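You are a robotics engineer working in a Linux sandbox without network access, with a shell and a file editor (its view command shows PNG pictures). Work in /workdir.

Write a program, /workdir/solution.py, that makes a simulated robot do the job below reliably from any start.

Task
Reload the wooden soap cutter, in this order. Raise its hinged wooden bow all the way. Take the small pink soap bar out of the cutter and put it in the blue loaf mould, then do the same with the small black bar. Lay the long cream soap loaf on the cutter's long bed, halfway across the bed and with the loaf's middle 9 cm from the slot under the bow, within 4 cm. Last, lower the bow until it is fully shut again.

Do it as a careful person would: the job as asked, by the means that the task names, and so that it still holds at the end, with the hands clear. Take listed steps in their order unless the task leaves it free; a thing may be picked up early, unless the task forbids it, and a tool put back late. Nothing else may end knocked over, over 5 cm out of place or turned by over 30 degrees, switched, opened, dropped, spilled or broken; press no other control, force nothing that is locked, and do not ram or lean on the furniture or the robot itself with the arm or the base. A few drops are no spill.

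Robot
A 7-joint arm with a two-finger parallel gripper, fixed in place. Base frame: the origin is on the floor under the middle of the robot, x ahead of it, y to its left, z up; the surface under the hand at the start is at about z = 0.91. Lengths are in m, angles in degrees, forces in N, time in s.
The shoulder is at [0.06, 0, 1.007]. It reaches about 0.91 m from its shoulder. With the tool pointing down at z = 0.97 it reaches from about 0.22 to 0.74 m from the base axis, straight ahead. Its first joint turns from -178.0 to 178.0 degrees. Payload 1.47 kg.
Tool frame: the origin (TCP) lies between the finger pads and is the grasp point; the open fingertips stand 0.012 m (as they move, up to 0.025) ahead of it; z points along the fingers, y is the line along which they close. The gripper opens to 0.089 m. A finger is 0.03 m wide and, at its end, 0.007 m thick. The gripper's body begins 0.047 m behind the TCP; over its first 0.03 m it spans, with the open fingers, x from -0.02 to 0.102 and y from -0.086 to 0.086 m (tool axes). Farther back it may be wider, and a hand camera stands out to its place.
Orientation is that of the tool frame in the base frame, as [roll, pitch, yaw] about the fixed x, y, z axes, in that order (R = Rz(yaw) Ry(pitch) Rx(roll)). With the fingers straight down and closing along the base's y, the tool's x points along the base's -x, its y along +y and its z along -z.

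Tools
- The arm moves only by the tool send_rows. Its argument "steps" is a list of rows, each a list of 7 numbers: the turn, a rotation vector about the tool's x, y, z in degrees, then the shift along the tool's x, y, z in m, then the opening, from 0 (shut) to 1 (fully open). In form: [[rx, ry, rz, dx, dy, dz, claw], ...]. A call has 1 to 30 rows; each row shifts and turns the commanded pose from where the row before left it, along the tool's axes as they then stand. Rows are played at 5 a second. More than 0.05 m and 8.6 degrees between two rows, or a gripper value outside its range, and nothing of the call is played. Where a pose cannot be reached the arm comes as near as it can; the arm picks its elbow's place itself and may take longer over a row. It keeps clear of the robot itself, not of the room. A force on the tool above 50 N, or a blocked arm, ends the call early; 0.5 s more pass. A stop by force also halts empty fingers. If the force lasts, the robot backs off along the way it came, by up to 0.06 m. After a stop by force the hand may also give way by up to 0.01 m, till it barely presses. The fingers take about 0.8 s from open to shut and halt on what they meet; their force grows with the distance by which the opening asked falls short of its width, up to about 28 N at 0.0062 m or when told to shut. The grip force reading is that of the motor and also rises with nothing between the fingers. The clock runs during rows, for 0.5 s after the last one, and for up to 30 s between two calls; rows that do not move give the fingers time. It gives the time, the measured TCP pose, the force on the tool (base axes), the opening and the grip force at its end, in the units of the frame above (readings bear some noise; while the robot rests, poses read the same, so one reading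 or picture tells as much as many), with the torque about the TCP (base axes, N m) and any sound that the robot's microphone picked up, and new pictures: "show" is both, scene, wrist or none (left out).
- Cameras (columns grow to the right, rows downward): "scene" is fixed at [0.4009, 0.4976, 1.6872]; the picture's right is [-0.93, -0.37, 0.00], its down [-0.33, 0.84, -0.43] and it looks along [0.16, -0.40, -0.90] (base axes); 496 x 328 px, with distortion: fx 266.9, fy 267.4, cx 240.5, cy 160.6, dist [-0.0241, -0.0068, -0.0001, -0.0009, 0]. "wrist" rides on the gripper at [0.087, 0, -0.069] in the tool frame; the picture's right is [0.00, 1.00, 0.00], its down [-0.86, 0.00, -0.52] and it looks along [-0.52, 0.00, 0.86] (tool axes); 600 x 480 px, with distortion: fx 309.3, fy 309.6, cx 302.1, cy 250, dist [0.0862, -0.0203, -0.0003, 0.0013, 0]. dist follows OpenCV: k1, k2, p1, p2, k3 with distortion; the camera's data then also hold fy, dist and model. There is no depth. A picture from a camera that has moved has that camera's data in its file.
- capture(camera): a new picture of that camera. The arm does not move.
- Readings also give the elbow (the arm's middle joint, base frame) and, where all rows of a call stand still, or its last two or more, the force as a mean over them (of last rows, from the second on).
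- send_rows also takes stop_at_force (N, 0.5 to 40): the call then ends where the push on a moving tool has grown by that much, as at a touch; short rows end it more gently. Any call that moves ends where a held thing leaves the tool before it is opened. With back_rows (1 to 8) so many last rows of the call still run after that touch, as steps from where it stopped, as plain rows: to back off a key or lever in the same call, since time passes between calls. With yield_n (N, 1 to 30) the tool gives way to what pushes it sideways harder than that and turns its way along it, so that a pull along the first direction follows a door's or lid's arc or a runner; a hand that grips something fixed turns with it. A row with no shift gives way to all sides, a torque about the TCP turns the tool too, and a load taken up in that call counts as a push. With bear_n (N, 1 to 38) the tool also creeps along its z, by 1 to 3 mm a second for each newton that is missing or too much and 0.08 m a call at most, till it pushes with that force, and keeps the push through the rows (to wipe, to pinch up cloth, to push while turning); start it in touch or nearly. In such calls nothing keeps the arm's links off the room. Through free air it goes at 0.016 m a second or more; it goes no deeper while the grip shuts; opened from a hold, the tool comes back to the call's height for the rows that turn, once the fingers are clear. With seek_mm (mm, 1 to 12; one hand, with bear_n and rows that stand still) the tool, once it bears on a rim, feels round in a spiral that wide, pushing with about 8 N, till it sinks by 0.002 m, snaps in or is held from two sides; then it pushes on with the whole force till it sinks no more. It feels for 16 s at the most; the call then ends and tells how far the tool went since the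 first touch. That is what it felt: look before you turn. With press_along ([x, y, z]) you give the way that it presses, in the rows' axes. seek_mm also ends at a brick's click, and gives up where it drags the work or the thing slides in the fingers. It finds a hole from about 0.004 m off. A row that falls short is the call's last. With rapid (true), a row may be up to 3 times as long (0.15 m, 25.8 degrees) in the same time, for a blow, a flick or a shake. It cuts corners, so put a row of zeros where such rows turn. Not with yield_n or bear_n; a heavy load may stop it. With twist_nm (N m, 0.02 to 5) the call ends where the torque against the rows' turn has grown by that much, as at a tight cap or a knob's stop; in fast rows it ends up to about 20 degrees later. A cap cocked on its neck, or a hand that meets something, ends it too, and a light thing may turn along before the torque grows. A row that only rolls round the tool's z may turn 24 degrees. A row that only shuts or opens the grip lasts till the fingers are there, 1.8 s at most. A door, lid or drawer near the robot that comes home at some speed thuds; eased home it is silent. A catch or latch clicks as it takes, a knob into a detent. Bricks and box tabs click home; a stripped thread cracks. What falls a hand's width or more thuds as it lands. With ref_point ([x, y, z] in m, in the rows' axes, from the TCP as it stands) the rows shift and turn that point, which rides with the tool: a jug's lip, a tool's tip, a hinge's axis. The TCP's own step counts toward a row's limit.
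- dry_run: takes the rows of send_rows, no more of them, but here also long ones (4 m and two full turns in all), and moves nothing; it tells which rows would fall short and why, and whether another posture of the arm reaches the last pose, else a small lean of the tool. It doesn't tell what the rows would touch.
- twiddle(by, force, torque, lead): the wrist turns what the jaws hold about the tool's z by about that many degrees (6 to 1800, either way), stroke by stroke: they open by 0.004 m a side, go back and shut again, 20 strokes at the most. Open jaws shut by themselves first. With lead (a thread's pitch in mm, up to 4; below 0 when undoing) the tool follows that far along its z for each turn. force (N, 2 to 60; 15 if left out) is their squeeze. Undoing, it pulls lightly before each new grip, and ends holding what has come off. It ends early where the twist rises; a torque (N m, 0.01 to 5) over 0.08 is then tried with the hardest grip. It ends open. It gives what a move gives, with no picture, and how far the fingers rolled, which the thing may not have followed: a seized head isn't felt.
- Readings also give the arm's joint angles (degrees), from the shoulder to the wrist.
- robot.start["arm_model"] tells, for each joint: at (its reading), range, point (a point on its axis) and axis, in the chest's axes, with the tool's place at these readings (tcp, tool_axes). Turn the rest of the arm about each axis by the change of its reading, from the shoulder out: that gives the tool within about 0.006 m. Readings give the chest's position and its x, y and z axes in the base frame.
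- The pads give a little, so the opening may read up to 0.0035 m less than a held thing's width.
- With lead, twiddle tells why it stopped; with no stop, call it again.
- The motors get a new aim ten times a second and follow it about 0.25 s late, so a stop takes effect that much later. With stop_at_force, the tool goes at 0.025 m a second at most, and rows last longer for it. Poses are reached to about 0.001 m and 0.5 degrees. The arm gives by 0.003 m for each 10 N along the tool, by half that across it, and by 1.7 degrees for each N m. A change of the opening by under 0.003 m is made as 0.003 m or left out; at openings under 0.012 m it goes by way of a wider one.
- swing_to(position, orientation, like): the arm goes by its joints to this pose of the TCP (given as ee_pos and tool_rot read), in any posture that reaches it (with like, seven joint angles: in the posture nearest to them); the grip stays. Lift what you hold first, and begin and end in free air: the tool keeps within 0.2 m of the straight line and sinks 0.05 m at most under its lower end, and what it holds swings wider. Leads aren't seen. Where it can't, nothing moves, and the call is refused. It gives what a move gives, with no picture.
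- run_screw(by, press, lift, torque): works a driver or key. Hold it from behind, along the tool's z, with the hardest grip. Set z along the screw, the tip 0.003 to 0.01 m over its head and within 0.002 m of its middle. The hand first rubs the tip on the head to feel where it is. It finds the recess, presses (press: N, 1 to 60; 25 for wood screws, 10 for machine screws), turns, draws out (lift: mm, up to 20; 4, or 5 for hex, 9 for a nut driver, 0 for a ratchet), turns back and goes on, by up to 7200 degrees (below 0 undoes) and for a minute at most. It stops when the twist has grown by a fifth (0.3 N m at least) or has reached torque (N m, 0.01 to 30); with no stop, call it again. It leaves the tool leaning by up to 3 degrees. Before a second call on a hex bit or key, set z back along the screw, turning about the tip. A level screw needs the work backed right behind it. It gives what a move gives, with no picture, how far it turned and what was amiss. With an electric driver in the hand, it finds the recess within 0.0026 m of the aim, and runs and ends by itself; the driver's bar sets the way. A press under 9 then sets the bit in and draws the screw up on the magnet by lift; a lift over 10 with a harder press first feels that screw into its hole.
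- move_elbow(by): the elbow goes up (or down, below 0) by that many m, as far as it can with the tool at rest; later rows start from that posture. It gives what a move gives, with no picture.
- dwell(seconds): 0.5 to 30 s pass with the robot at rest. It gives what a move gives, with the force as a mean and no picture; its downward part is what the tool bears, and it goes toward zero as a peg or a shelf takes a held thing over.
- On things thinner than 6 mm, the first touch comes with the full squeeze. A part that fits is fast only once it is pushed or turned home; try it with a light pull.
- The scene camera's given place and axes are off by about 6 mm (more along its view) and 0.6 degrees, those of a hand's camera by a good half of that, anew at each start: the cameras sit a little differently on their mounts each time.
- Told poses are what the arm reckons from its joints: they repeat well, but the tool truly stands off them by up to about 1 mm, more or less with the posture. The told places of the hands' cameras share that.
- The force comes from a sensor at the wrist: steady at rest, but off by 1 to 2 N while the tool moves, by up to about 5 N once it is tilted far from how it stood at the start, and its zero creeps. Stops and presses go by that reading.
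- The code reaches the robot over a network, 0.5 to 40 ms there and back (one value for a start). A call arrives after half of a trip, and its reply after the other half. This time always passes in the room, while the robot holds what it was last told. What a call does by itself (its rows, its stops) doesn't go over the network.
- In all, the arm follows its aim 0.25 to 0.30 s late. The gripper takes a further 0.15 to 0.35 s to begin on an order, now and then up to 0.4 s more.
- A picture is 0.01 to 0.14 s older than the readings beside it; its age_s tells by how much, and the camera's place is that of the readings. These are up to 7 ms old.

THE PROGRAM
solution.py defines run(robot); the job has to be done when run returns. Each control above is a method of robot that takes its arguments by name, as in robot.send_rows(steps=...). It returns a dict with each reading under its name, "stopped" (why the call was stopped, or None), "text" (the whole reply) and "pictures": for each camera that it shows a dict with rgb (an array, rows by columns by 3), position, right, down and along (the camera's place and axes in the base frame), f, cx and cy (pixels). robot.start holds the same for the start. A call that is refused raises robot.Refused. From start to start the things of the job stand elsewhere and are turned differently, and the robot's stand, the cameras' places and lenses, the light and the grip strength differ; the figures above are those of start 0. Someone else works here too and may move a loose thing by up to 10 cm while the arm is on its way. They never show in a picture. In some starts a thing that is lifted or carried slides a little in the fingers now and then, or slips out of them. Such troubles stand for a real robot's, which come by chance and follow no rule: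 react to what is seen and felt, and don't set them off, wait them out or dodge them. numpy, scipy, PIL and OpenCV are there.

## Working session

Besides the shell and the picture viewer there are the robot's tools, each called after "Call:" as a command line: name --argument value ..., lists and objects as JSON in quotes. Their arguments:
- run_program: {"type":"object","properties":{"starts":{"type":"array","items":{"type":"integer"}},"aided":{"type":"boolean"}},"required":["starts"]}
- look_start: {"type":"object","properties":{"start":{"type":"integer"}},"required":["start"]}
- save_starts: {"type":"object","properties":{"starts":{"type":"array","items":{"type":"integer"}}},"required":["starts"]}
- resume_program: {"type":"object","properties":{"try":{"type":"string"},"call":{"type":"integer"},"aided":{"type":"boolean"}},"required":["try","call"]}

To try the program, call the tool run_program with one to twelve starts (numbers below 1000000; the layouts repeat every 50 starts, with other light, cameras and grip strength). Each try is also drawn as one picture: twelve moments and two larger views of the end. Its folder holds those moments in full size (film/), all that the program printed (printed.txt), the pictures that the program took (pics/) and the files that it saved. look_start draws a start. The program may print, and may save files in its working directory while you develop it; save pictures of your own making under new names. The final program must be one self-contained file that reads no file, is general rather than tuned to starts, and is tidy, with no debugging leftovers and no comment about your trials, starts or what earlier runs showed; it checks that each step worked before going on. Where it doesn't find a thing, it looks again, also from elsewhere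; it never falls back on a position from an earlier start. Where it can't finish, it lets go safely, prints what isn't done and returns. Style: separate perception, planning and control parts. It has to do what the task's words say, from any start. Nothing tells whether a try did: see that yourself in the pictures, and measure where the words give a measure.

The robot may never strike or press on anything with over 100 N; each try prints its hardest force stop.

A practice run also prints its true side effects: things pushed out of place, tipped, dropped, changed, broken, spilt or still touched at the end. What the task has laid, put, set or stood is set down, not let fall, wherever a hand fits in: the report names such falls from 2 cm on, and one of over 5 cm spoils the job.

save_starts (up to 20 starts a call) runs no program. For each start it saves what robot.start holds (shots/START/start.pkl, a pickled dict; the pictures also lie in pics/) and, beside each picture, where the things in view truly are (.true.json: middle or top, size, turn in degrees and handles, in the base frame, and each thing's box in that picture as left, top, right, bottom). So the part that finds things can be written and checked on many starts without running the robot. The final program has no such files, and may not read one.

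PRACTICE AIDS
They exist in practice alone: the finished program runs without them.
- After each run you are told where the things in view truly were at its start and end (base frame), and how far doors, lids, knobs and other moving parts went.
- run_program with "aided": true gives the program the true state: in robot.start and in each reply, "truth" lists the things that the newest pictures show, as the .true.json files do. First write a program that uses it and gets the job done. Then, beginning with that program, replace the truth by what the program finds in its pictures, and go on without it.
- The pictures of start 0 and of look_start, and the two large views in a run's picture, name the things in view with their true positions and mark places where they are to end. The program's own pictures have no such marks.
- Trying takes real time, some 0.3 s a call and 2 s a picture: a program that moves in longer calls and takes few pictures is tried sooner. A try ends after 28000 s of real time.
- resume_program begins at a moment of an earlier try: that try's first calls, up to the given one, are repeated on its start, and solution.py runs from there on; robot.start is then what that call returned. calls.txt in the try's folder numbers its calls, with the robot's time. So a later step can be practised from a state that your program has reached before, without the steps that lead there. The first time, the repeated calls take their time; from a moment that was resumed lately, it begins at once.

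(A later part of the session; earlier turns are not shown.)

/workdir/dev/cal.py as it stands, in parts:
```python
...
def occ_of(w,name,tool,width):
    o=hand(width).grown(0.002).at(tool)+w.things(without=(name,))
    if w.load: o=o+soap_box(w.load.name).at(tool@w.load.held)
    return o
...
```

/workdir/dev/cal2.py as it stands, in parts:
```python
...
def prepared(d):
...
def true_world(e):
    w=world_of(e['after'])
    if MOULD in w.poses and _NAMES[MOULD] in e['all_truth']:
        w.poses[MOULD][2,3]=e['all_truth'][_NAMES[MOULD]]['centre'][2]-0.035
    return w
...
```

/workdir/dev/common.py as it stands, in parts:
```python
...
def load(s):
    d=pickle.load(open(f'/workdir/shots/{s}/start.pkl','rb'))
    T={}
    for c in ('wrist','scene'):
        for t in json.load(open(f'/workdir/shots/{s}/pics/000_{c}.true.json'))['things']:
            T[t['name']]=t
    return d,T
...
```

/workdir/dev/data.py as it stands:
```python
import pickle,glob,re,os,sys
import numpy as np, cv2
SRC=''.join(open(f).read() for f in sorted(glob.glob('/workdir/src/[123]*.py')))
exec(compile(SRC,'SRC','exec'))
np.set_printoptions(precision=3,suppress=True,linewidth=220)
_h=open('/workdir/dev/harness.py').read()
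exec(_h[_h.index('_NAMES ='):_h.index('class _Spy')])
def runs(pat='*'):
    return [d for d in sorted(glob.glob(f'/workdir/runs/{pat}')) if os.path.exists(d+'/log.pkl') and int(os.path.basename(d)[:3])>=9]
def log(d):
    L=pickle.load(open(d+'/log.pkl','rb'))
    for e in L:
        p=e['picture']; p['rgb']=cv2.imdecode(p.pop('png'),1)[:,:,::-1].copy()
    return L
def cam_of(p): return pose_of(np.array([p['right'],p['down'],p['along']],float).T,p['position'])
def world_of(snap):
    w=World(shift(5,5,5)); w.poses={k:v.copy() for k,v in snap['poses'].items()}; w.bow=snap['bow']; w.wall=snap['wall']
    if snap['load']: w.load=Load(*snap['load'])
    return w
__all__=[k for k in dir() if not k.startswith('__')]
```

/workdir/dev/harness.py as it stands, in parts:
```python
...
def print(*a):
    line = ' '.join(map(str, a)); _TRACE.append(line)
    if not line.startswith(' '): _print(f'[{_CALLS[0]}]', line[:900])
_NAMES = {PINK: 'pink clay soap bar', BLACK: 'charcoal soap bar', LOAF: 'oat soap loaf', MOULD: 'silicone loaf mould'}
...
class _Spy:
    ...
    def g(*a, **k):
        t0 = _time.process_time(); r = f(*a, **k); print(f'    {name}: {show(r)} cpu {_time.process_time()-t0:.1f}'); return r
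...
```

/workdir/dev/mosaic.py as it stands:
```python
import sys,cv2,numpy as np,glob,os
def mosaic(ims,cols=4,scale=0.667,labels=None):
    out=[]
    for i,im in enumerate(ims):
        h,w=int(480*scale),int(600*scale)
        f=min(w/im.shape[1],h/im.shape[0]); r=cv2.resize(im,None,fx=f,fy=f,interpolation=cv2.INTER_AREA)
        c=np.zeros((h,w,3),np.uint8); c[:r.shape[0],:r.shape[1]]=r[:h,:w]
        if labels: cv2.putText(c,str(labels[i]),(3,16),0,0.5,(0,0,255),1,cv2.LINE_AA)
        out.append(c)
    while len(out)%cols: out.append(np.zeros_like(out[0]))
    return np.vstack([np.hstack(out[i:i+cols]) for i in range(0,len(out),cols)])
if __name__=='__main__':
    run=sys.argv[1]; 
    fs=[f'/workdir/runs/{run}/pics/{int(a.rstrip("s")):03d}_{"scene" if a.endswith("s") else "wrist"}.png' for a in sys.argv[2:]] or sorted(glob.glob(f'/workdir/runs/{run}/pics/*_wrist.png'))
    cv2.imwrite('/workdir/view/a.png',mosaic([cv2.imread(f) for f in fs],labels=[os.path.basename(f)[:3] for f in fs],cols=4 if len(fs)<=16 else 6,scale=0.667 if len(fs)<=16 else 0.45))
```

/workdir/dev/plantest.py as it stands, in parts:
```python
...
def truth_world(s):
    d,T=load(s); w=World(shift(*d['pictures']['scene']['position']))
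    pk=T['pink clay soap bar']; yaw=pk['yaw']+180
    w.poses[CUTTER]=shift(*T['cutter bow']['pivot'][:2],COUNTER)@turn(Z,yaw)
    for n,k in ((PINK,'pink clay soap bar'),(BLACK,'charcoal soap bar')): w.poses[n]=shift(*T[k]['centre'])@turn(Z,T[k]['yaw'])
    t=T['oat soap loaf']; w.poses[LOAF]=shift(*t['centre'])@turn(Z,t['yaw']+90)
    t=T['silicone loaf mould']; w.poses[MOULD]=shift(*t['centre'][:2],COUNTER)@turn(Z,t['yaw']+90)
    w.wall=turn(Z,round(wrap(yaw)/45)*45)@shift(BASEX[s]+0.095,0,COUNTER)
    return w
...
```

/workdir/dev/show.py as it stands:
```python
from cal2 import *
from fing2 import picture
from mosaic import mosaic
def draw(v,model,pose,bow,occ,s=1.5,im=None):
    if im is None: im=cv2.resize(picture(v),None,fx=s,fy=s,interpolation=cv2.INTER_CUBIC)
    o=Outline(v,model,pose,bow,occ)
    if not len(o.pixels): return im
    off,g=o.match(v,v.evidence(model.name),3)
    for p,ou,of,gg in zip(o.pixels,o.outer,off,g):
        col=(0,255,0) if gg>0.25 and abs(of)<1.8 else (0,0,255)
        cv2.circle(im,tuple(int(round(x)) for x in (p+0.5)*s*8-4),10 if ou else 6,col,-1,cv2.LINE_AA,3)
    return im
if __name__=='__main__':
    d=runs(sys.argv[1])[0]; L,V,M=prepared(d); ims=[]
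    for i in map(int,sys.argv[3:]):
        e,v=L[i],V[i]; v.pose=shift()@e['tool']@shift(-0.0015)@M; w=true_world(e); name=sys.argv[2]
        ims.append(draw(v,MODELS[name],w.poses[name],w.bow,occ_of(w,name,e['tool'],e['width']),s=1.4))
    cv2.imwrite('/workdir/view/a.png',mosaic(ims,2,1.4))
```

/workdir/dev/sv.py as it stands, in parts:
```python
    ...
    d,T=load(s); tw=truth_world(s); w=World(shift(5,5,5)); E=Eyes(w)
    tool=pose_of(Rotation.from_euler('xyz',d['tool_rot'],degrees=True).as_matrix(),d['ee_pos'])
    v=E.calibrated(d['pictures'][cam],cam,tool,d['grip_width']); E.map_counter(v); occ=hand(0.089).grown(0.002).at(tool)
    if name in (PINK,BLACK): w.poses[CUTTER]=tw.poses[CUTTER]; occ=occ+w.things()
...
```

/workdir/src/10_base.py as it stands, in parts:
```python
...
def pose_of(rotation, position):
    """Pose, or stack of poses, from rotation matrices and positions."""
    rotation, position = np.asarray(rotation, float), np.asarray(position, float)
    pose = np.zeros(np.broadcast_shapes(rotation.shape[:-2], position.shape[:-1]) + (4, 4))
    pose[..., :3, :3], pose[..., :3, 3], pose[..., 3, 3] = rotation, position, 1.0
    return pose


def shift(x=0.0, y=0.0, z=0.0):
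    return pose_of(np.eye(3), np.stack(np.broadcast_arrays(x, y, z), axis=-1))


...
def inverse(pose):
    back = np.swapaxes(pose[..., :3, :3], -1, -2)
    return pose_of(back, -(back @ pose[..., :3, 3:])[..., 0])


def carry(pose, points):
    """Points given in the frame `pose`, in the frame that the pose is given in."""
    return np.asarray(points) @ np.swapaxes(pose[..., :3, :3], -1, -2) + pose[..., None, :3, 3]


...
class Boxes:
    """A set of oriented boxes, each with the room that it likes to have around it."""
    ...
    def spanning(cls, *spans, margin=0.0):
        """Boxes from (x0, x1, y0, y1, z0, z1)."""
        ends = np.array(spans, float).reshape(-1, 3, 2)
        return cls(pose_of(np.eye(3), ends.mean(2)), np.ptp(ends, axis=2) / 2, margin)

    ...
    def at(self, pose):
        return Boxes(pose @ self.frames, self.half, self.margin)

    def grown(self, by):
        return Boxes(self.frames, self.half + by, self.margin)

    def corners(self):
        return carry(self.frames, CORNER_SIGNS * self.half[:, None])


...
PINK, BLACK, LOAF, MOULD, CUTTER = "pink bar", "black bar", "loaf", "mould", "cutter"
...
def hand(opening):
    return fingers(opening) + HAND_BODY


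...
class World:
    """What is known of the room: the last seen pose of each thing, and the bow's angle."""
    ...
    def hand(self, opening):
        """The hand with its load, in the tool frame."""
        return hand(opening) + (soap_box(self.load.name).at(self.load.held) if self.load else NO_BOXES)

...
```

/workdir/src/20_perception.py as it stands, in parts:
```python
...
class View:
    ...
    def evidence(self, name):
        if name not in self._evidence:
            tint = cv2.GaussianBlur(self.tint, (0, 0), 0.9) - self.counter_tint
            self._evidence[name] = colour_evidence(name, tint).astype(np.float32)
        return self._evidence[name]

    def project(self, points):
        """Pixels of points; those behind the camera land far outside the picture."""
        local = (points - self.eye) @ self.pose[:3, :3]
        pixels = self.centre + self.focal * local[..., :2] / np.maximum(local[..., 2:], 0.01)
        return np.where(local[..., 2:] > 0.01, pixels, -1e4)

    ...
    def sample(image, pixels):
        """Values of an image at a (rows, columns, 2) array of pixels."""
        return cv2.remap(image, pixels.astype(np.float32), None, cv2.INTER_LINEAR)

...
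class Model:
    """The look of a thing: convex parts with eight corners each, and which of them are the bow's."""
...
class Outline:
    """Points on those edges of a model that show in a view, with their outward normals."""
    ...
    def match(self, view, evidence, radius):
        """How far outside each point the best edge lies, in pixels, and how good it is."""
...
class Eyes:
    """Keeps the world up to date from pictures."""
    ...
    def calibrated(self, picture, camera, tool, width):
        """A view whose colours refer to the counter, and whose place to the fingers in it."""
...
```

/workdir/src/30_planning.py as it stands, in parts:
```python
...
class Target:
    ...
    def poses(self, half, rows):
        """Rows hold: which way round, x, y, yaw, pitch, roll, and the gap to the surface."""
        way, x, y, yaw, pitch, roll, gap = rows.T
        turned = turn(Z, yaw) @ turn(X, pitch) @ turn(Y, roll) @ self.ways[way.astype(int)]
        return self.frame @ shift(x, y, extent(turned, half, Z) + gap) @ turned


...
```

View /workdir/view/b.png

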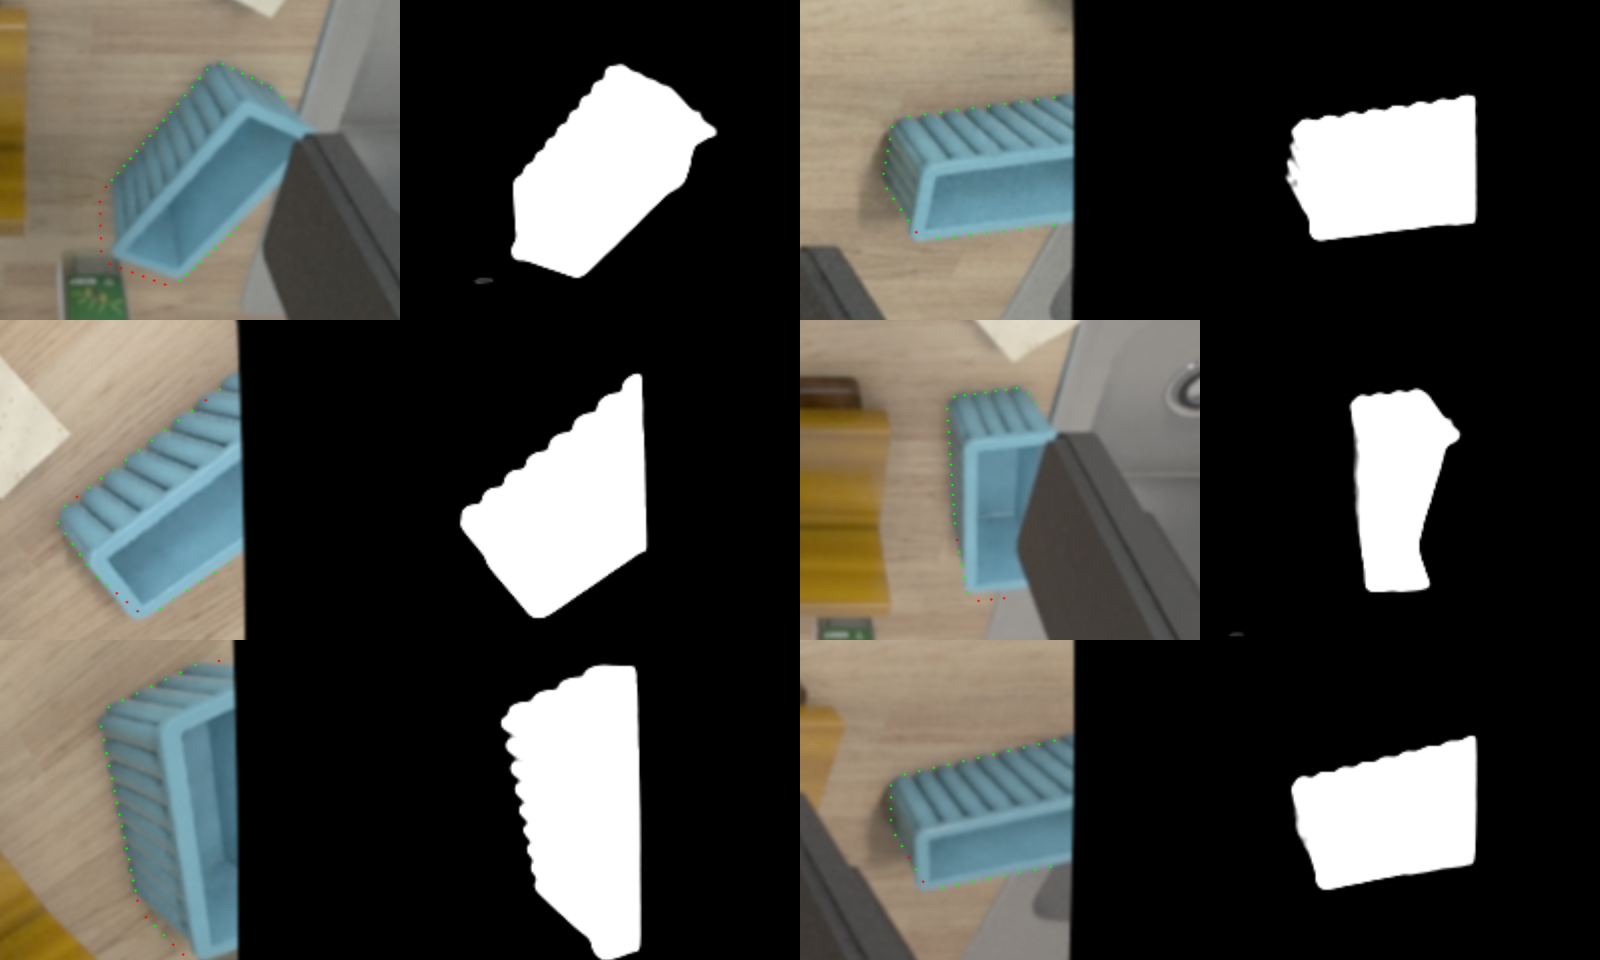

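View /workdir/view/a.png

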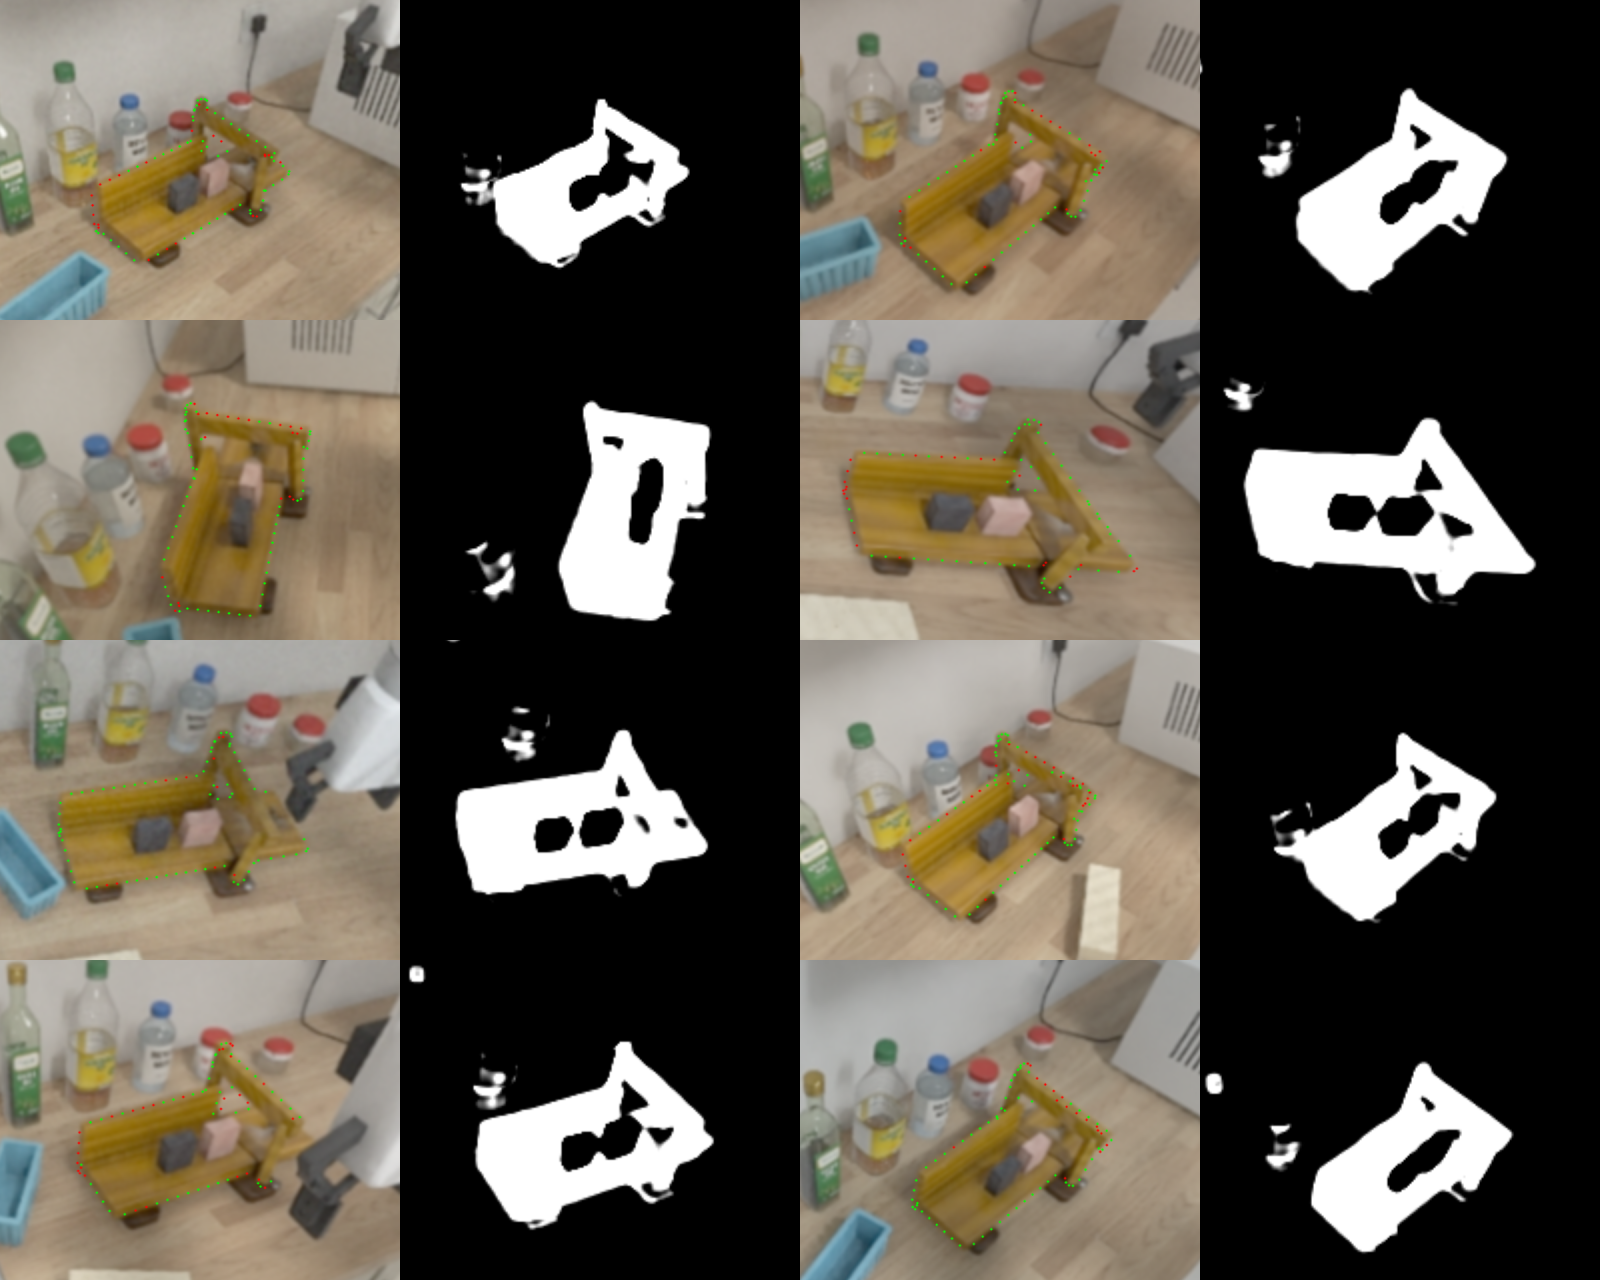

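```bash
cd /workdir/dev && cat > shape2.py <<'EOF'
from data import *
from common import load
from plantest import truth_world
from cal2 import prepared,true_world,occ_of
np.set_printoptions(precision=4,suppress=True,linewidth=220)
obs=[]
for s in range(40):
    d,T=load(s); tw=truth_world(s); w=World(shift(5,5,5)); E=Eyes(w)
    tool=pose_of(Rotation.from_euler('xyz',d['tool_rot'],degrees=True).as_matrix(),d['ee_pos'])
    v=E.calibrated(d['pictures']['wrist'],'wrist',tool,d['grip_width'])
    if T[_NAMES[MOULD]]['tilt']==0: obs.append((v,tw.poses[MOULD],hand(0.089).grown(0.002).at(tool)))
for d in runs('010*'):
    L,V,M=prepared(d)
    for e,v in zip(L,V):
        w=true_world(e); v.pose=e['tool']@M
        if e['all_truth'][_NAMES[MOULD]]['tilt']==0 and _NAMES[MOULD] in e['truth']: obs.append((v,w.poses[MOULD],occ_of(w,MOULD,e['tool'],e['width'])))
def make(q):
    B=Boxes.spanning((-q[0],q[0],-q[1],q[1],q[2],q[3]),(-q[4],q[4],-q[5],q[5],0,q[2]))
    m=Model('x',B); m.name=MOULD; m.own_corners[1,::2,:2]*=q[6:8]/B.half[1,:2]; return m
q0=np.array([.036,.09,.062,.0695,.034,.088,.028,.08]); q=q0.copy()
for rad in (10,7,5,4,3,3,3):
    H=np.eye(8)/0.003**2; g=H@(q0-q); m=make(q); dm=[make(q+1e-5*e) for e in np.eye(8)]; st=[]
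    for v,pose,occ in obs:
        o=Outline(v,m,pose,0,occ)
        if len(o.pixels)<6: continue
        off,good=o.match(v,v.evidence(MOULD),rad)
        J=np.array([((v.project(o.weights@k.corners(pose).reshape(-1,3))-o.pixels)*o.normal).sum(1)/1e-5 for k in dm]).T
        wt=good/(1+(off/(rad/2))**2)**2/6; H+=J.T*wt@J; g+=J.T*wt@off; st.append(np.abs(off[good>.2]))
    q=q+np.linalg.solve(H,g); print(q*1000,np.concatenate(st).mean(),len(np.concatenate(st)))
from show import draw
from mosaic import mosaic
ims=[]
for v,pose,occ in obs[:60]:
    if len(Outline(v,m,pose,0,occ).pixels)>50 and len(ims)<12:
        S=3; im=draw(v,make(q),pose,0,occ,s=S); c=v.project(pose[None,:3,3]+(0,0,0.03))[0]*S; ims.append(cv2.getRectSubPix(im,(600,480),tuple(c.tolist())))
cv2.imwrite('/workdir/view/a.png',mosaic(ims,4,0.667))
EOF
python3 shape2.py
cat > wall.py <<'EOF'
from data import *
from cal2 import prepared,true_world
for d in runs():
    L,V,M=prepared(d); w=true_world(L[0]); f=w.wall@shift(y=(inverse(w.wall)@w.poses[CUTTER])[1,3])
    x,y=np.meshgrid(np.arange(-0.7,0.1,0.002),np.arange(-0.25,0.45,0.005)); P=carry(f,np.c_[x.ravel(),y.ravel(),0*x.ravel()]).reshape(x.shape+(3,))
    a=0;b=0
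    for e,v in list(zip(L,V)):
        v.pose=e['tool']@M; px=v.project(P); a=a+v.sample(v.evidence(WOOD)*v.valid,px); b=b+v.sample(v.valid,px)
    pr=a.sum(0)/(b.sum(0)+1e-6); g=np.gradient(cv2.GaussianBlur(pr,(0,0),1.5).ravel())
    print(d[-12:],'front',x[0,:120][g[:120].argmax()].round(3),'back',x[0,300:][g[300:].argmin()].round(3),pr[::20].round(1))
EOF
python3 wall.py
```

```text
[35.8857 89.8775 65.2564 69.288  35.7211 88.3488 29.0873 74.0409] 1.3927292211677538 5876
[35.9017 89.931  67.7642 69.1635 35.9475 89.8427 29.3235 73.1193] 1.306499974043379 8284
[35.9251 89.995  68.2238 69.0698 35.9985 90.0673 29.472  75.6809] 1.0361925153402778 9171
[35.9465 90.0509 68.3862 68.9851 36.0148 90.1455 29.568  77.0551] 0.9806306244379281 9184
[35.9686 90.107  68.4236 68.9005 36.0283 90.1961 29.6081 77.9158] 0.937999861661119 9096
[35.9824 90.143  68.4563 68.844  36.0347 90.2257 29.6729 78.256 ] 0.9369777693458966 9102
[35.9907 90.1659 68.4838 68.8059 36.0372 90.2429 29.7235 78.3174] 0.9358904130380085 9103
s/009_start0 front -0.602 back 0.018 [0.  0.  0.  0.6 0.6 0.6 0.5 0.6 0.3 0.3 0.3 0.3 0.6 0.7 0.8 0.5 0.4 0.5 0.1 0. ]
/010_start13 front -0.602 back 0.016 [0.  0.  0.  0.6 0.6 0.6 0.6 0.6 0.3 0.3 0.3 0.3 0.6 0.7 0.7 0.5 0.4 0.4 0.1 0. ]
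s/010_start2 front -0.56 back 0.058 [0.  0.  0.  0.  0.5 0.6 0.6 0.5 0.3 0.3 0.3 0.3 0.8 0.8 0.9 0.9 0.6 0.5 0.4 0. ]
/010_start25 front -0.602 back 0.014 [0.  0.  0.  0.6 0.6 0.6 0.5 0.3 0.3 0.3 0.4 0.7 0.7 0.8 0.8 0.5 0.5 0.4 0.  0. ]
s/010_start3 front -0.618 back 0.002 [0.  0.  0.1 0.6 0.5 0.5 0.5 0.6 0.3 0.3 0.3 0.4 0.7 0.7 0.9 0.4 0.4 0.5 0.  0. ]
/010_start33 front -0.612 back 0.006 [0.  0.  0.  0.8 0.7 0.7 0.5 0.6 0.2 0.3 0.3 0.3 0.5 0.6 0.7 0.3 0.3 0.4 0.  0. ]
/010_start38 front -0.6 back 0.002 [0.  0.  0.  0.5 0.6 0.6 0.5 0.2 0.2 0.2 0.4 0.7 0.8 0.8 0.8 0.6 0.5 0.5 0.  0. ]
s/010_start5 front -0.602 back 0.016 [0.  0.  0.  0.6 0.6 0.6 0.5 0.6 0.2 0.2 0.3 0.2 0.5 0.8 0.9 0.5 0.4 0.4 0.  0. ]
s/010_start8 front -0.56 back 0.058 [0.  0.  0.  0.  0.6 0.6 0.6 0.5 0.3 0.3 0.3 0.2 0.3 0.7 0.8 0.7 0.5 0.5 0.5 0. ]
s/011_start1 front -0.608 back 0.012 [0.  0.  0.  0.7 0.6 0.6 0.5 0.6 0.7 0.5 0.3 0.4 0.4 0.6 0.8 0.5 0.5 0.5 0.  0. ]
/011_start10 front -0.558 back 0.048 [0.  0.  0.  0.  0.4 0.6 0.6 0.4 0.3 0.3 0.3 0.5 0.8 0.8 0.8 0.8 0.6 0.5 0.4 0.1]
/011_start16 front -0.56 back 0.05 [0.  0.  0.  0.  0.5 0.6 0.6 0.3 0.2 0.2 0.2 0.6 0.7 0.7 0.8 0.9 0.6 0.4 0.4 0. ]
/011_start24 front -0.606 back 0.014 [0.  0.  0.  0.5 0.4 0.5 0.6 0.7 0.7 0.4 0.4 0.3 0.2 0.6 0.7 0.5 0.4 0.4 0.  0. ]
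/011_start29 front -0.612 back 0.01 [0.  0.  0.  0.6 0.6 0.6 0.6 0.6 0.2 0.2 0.3 0.4 0.7 0.8 0.9 0.6 0.5 0.6 0.  0. ]
s/011_start5 front -0.602 back 0.016 [0.  0.  0.  0.5 0.6 0.6 0.5 0.6 0.2 0.2 0.3 0.2 0.5 0.8 0.9 0.5 0.4 0.4 0.  0. ]
s/011_start7 front -0.606 back 0.014 [0.  0.  0.  0.5 0.6 0.6 0.5 0.7 0.5 0.3 0.2 0.2 0.4 0.8 0.8 0.5 0.5 0.6 0.  0. ]
s/011_start9 front -0.612 back 0.008 [0.  0.  0.  0.5 0.5 0.5 0.6 0.6 0.6 0.3 0.3 0.3 0.3 0.6 0.8 0.5 0.5 0.6 0.  0. ]
```

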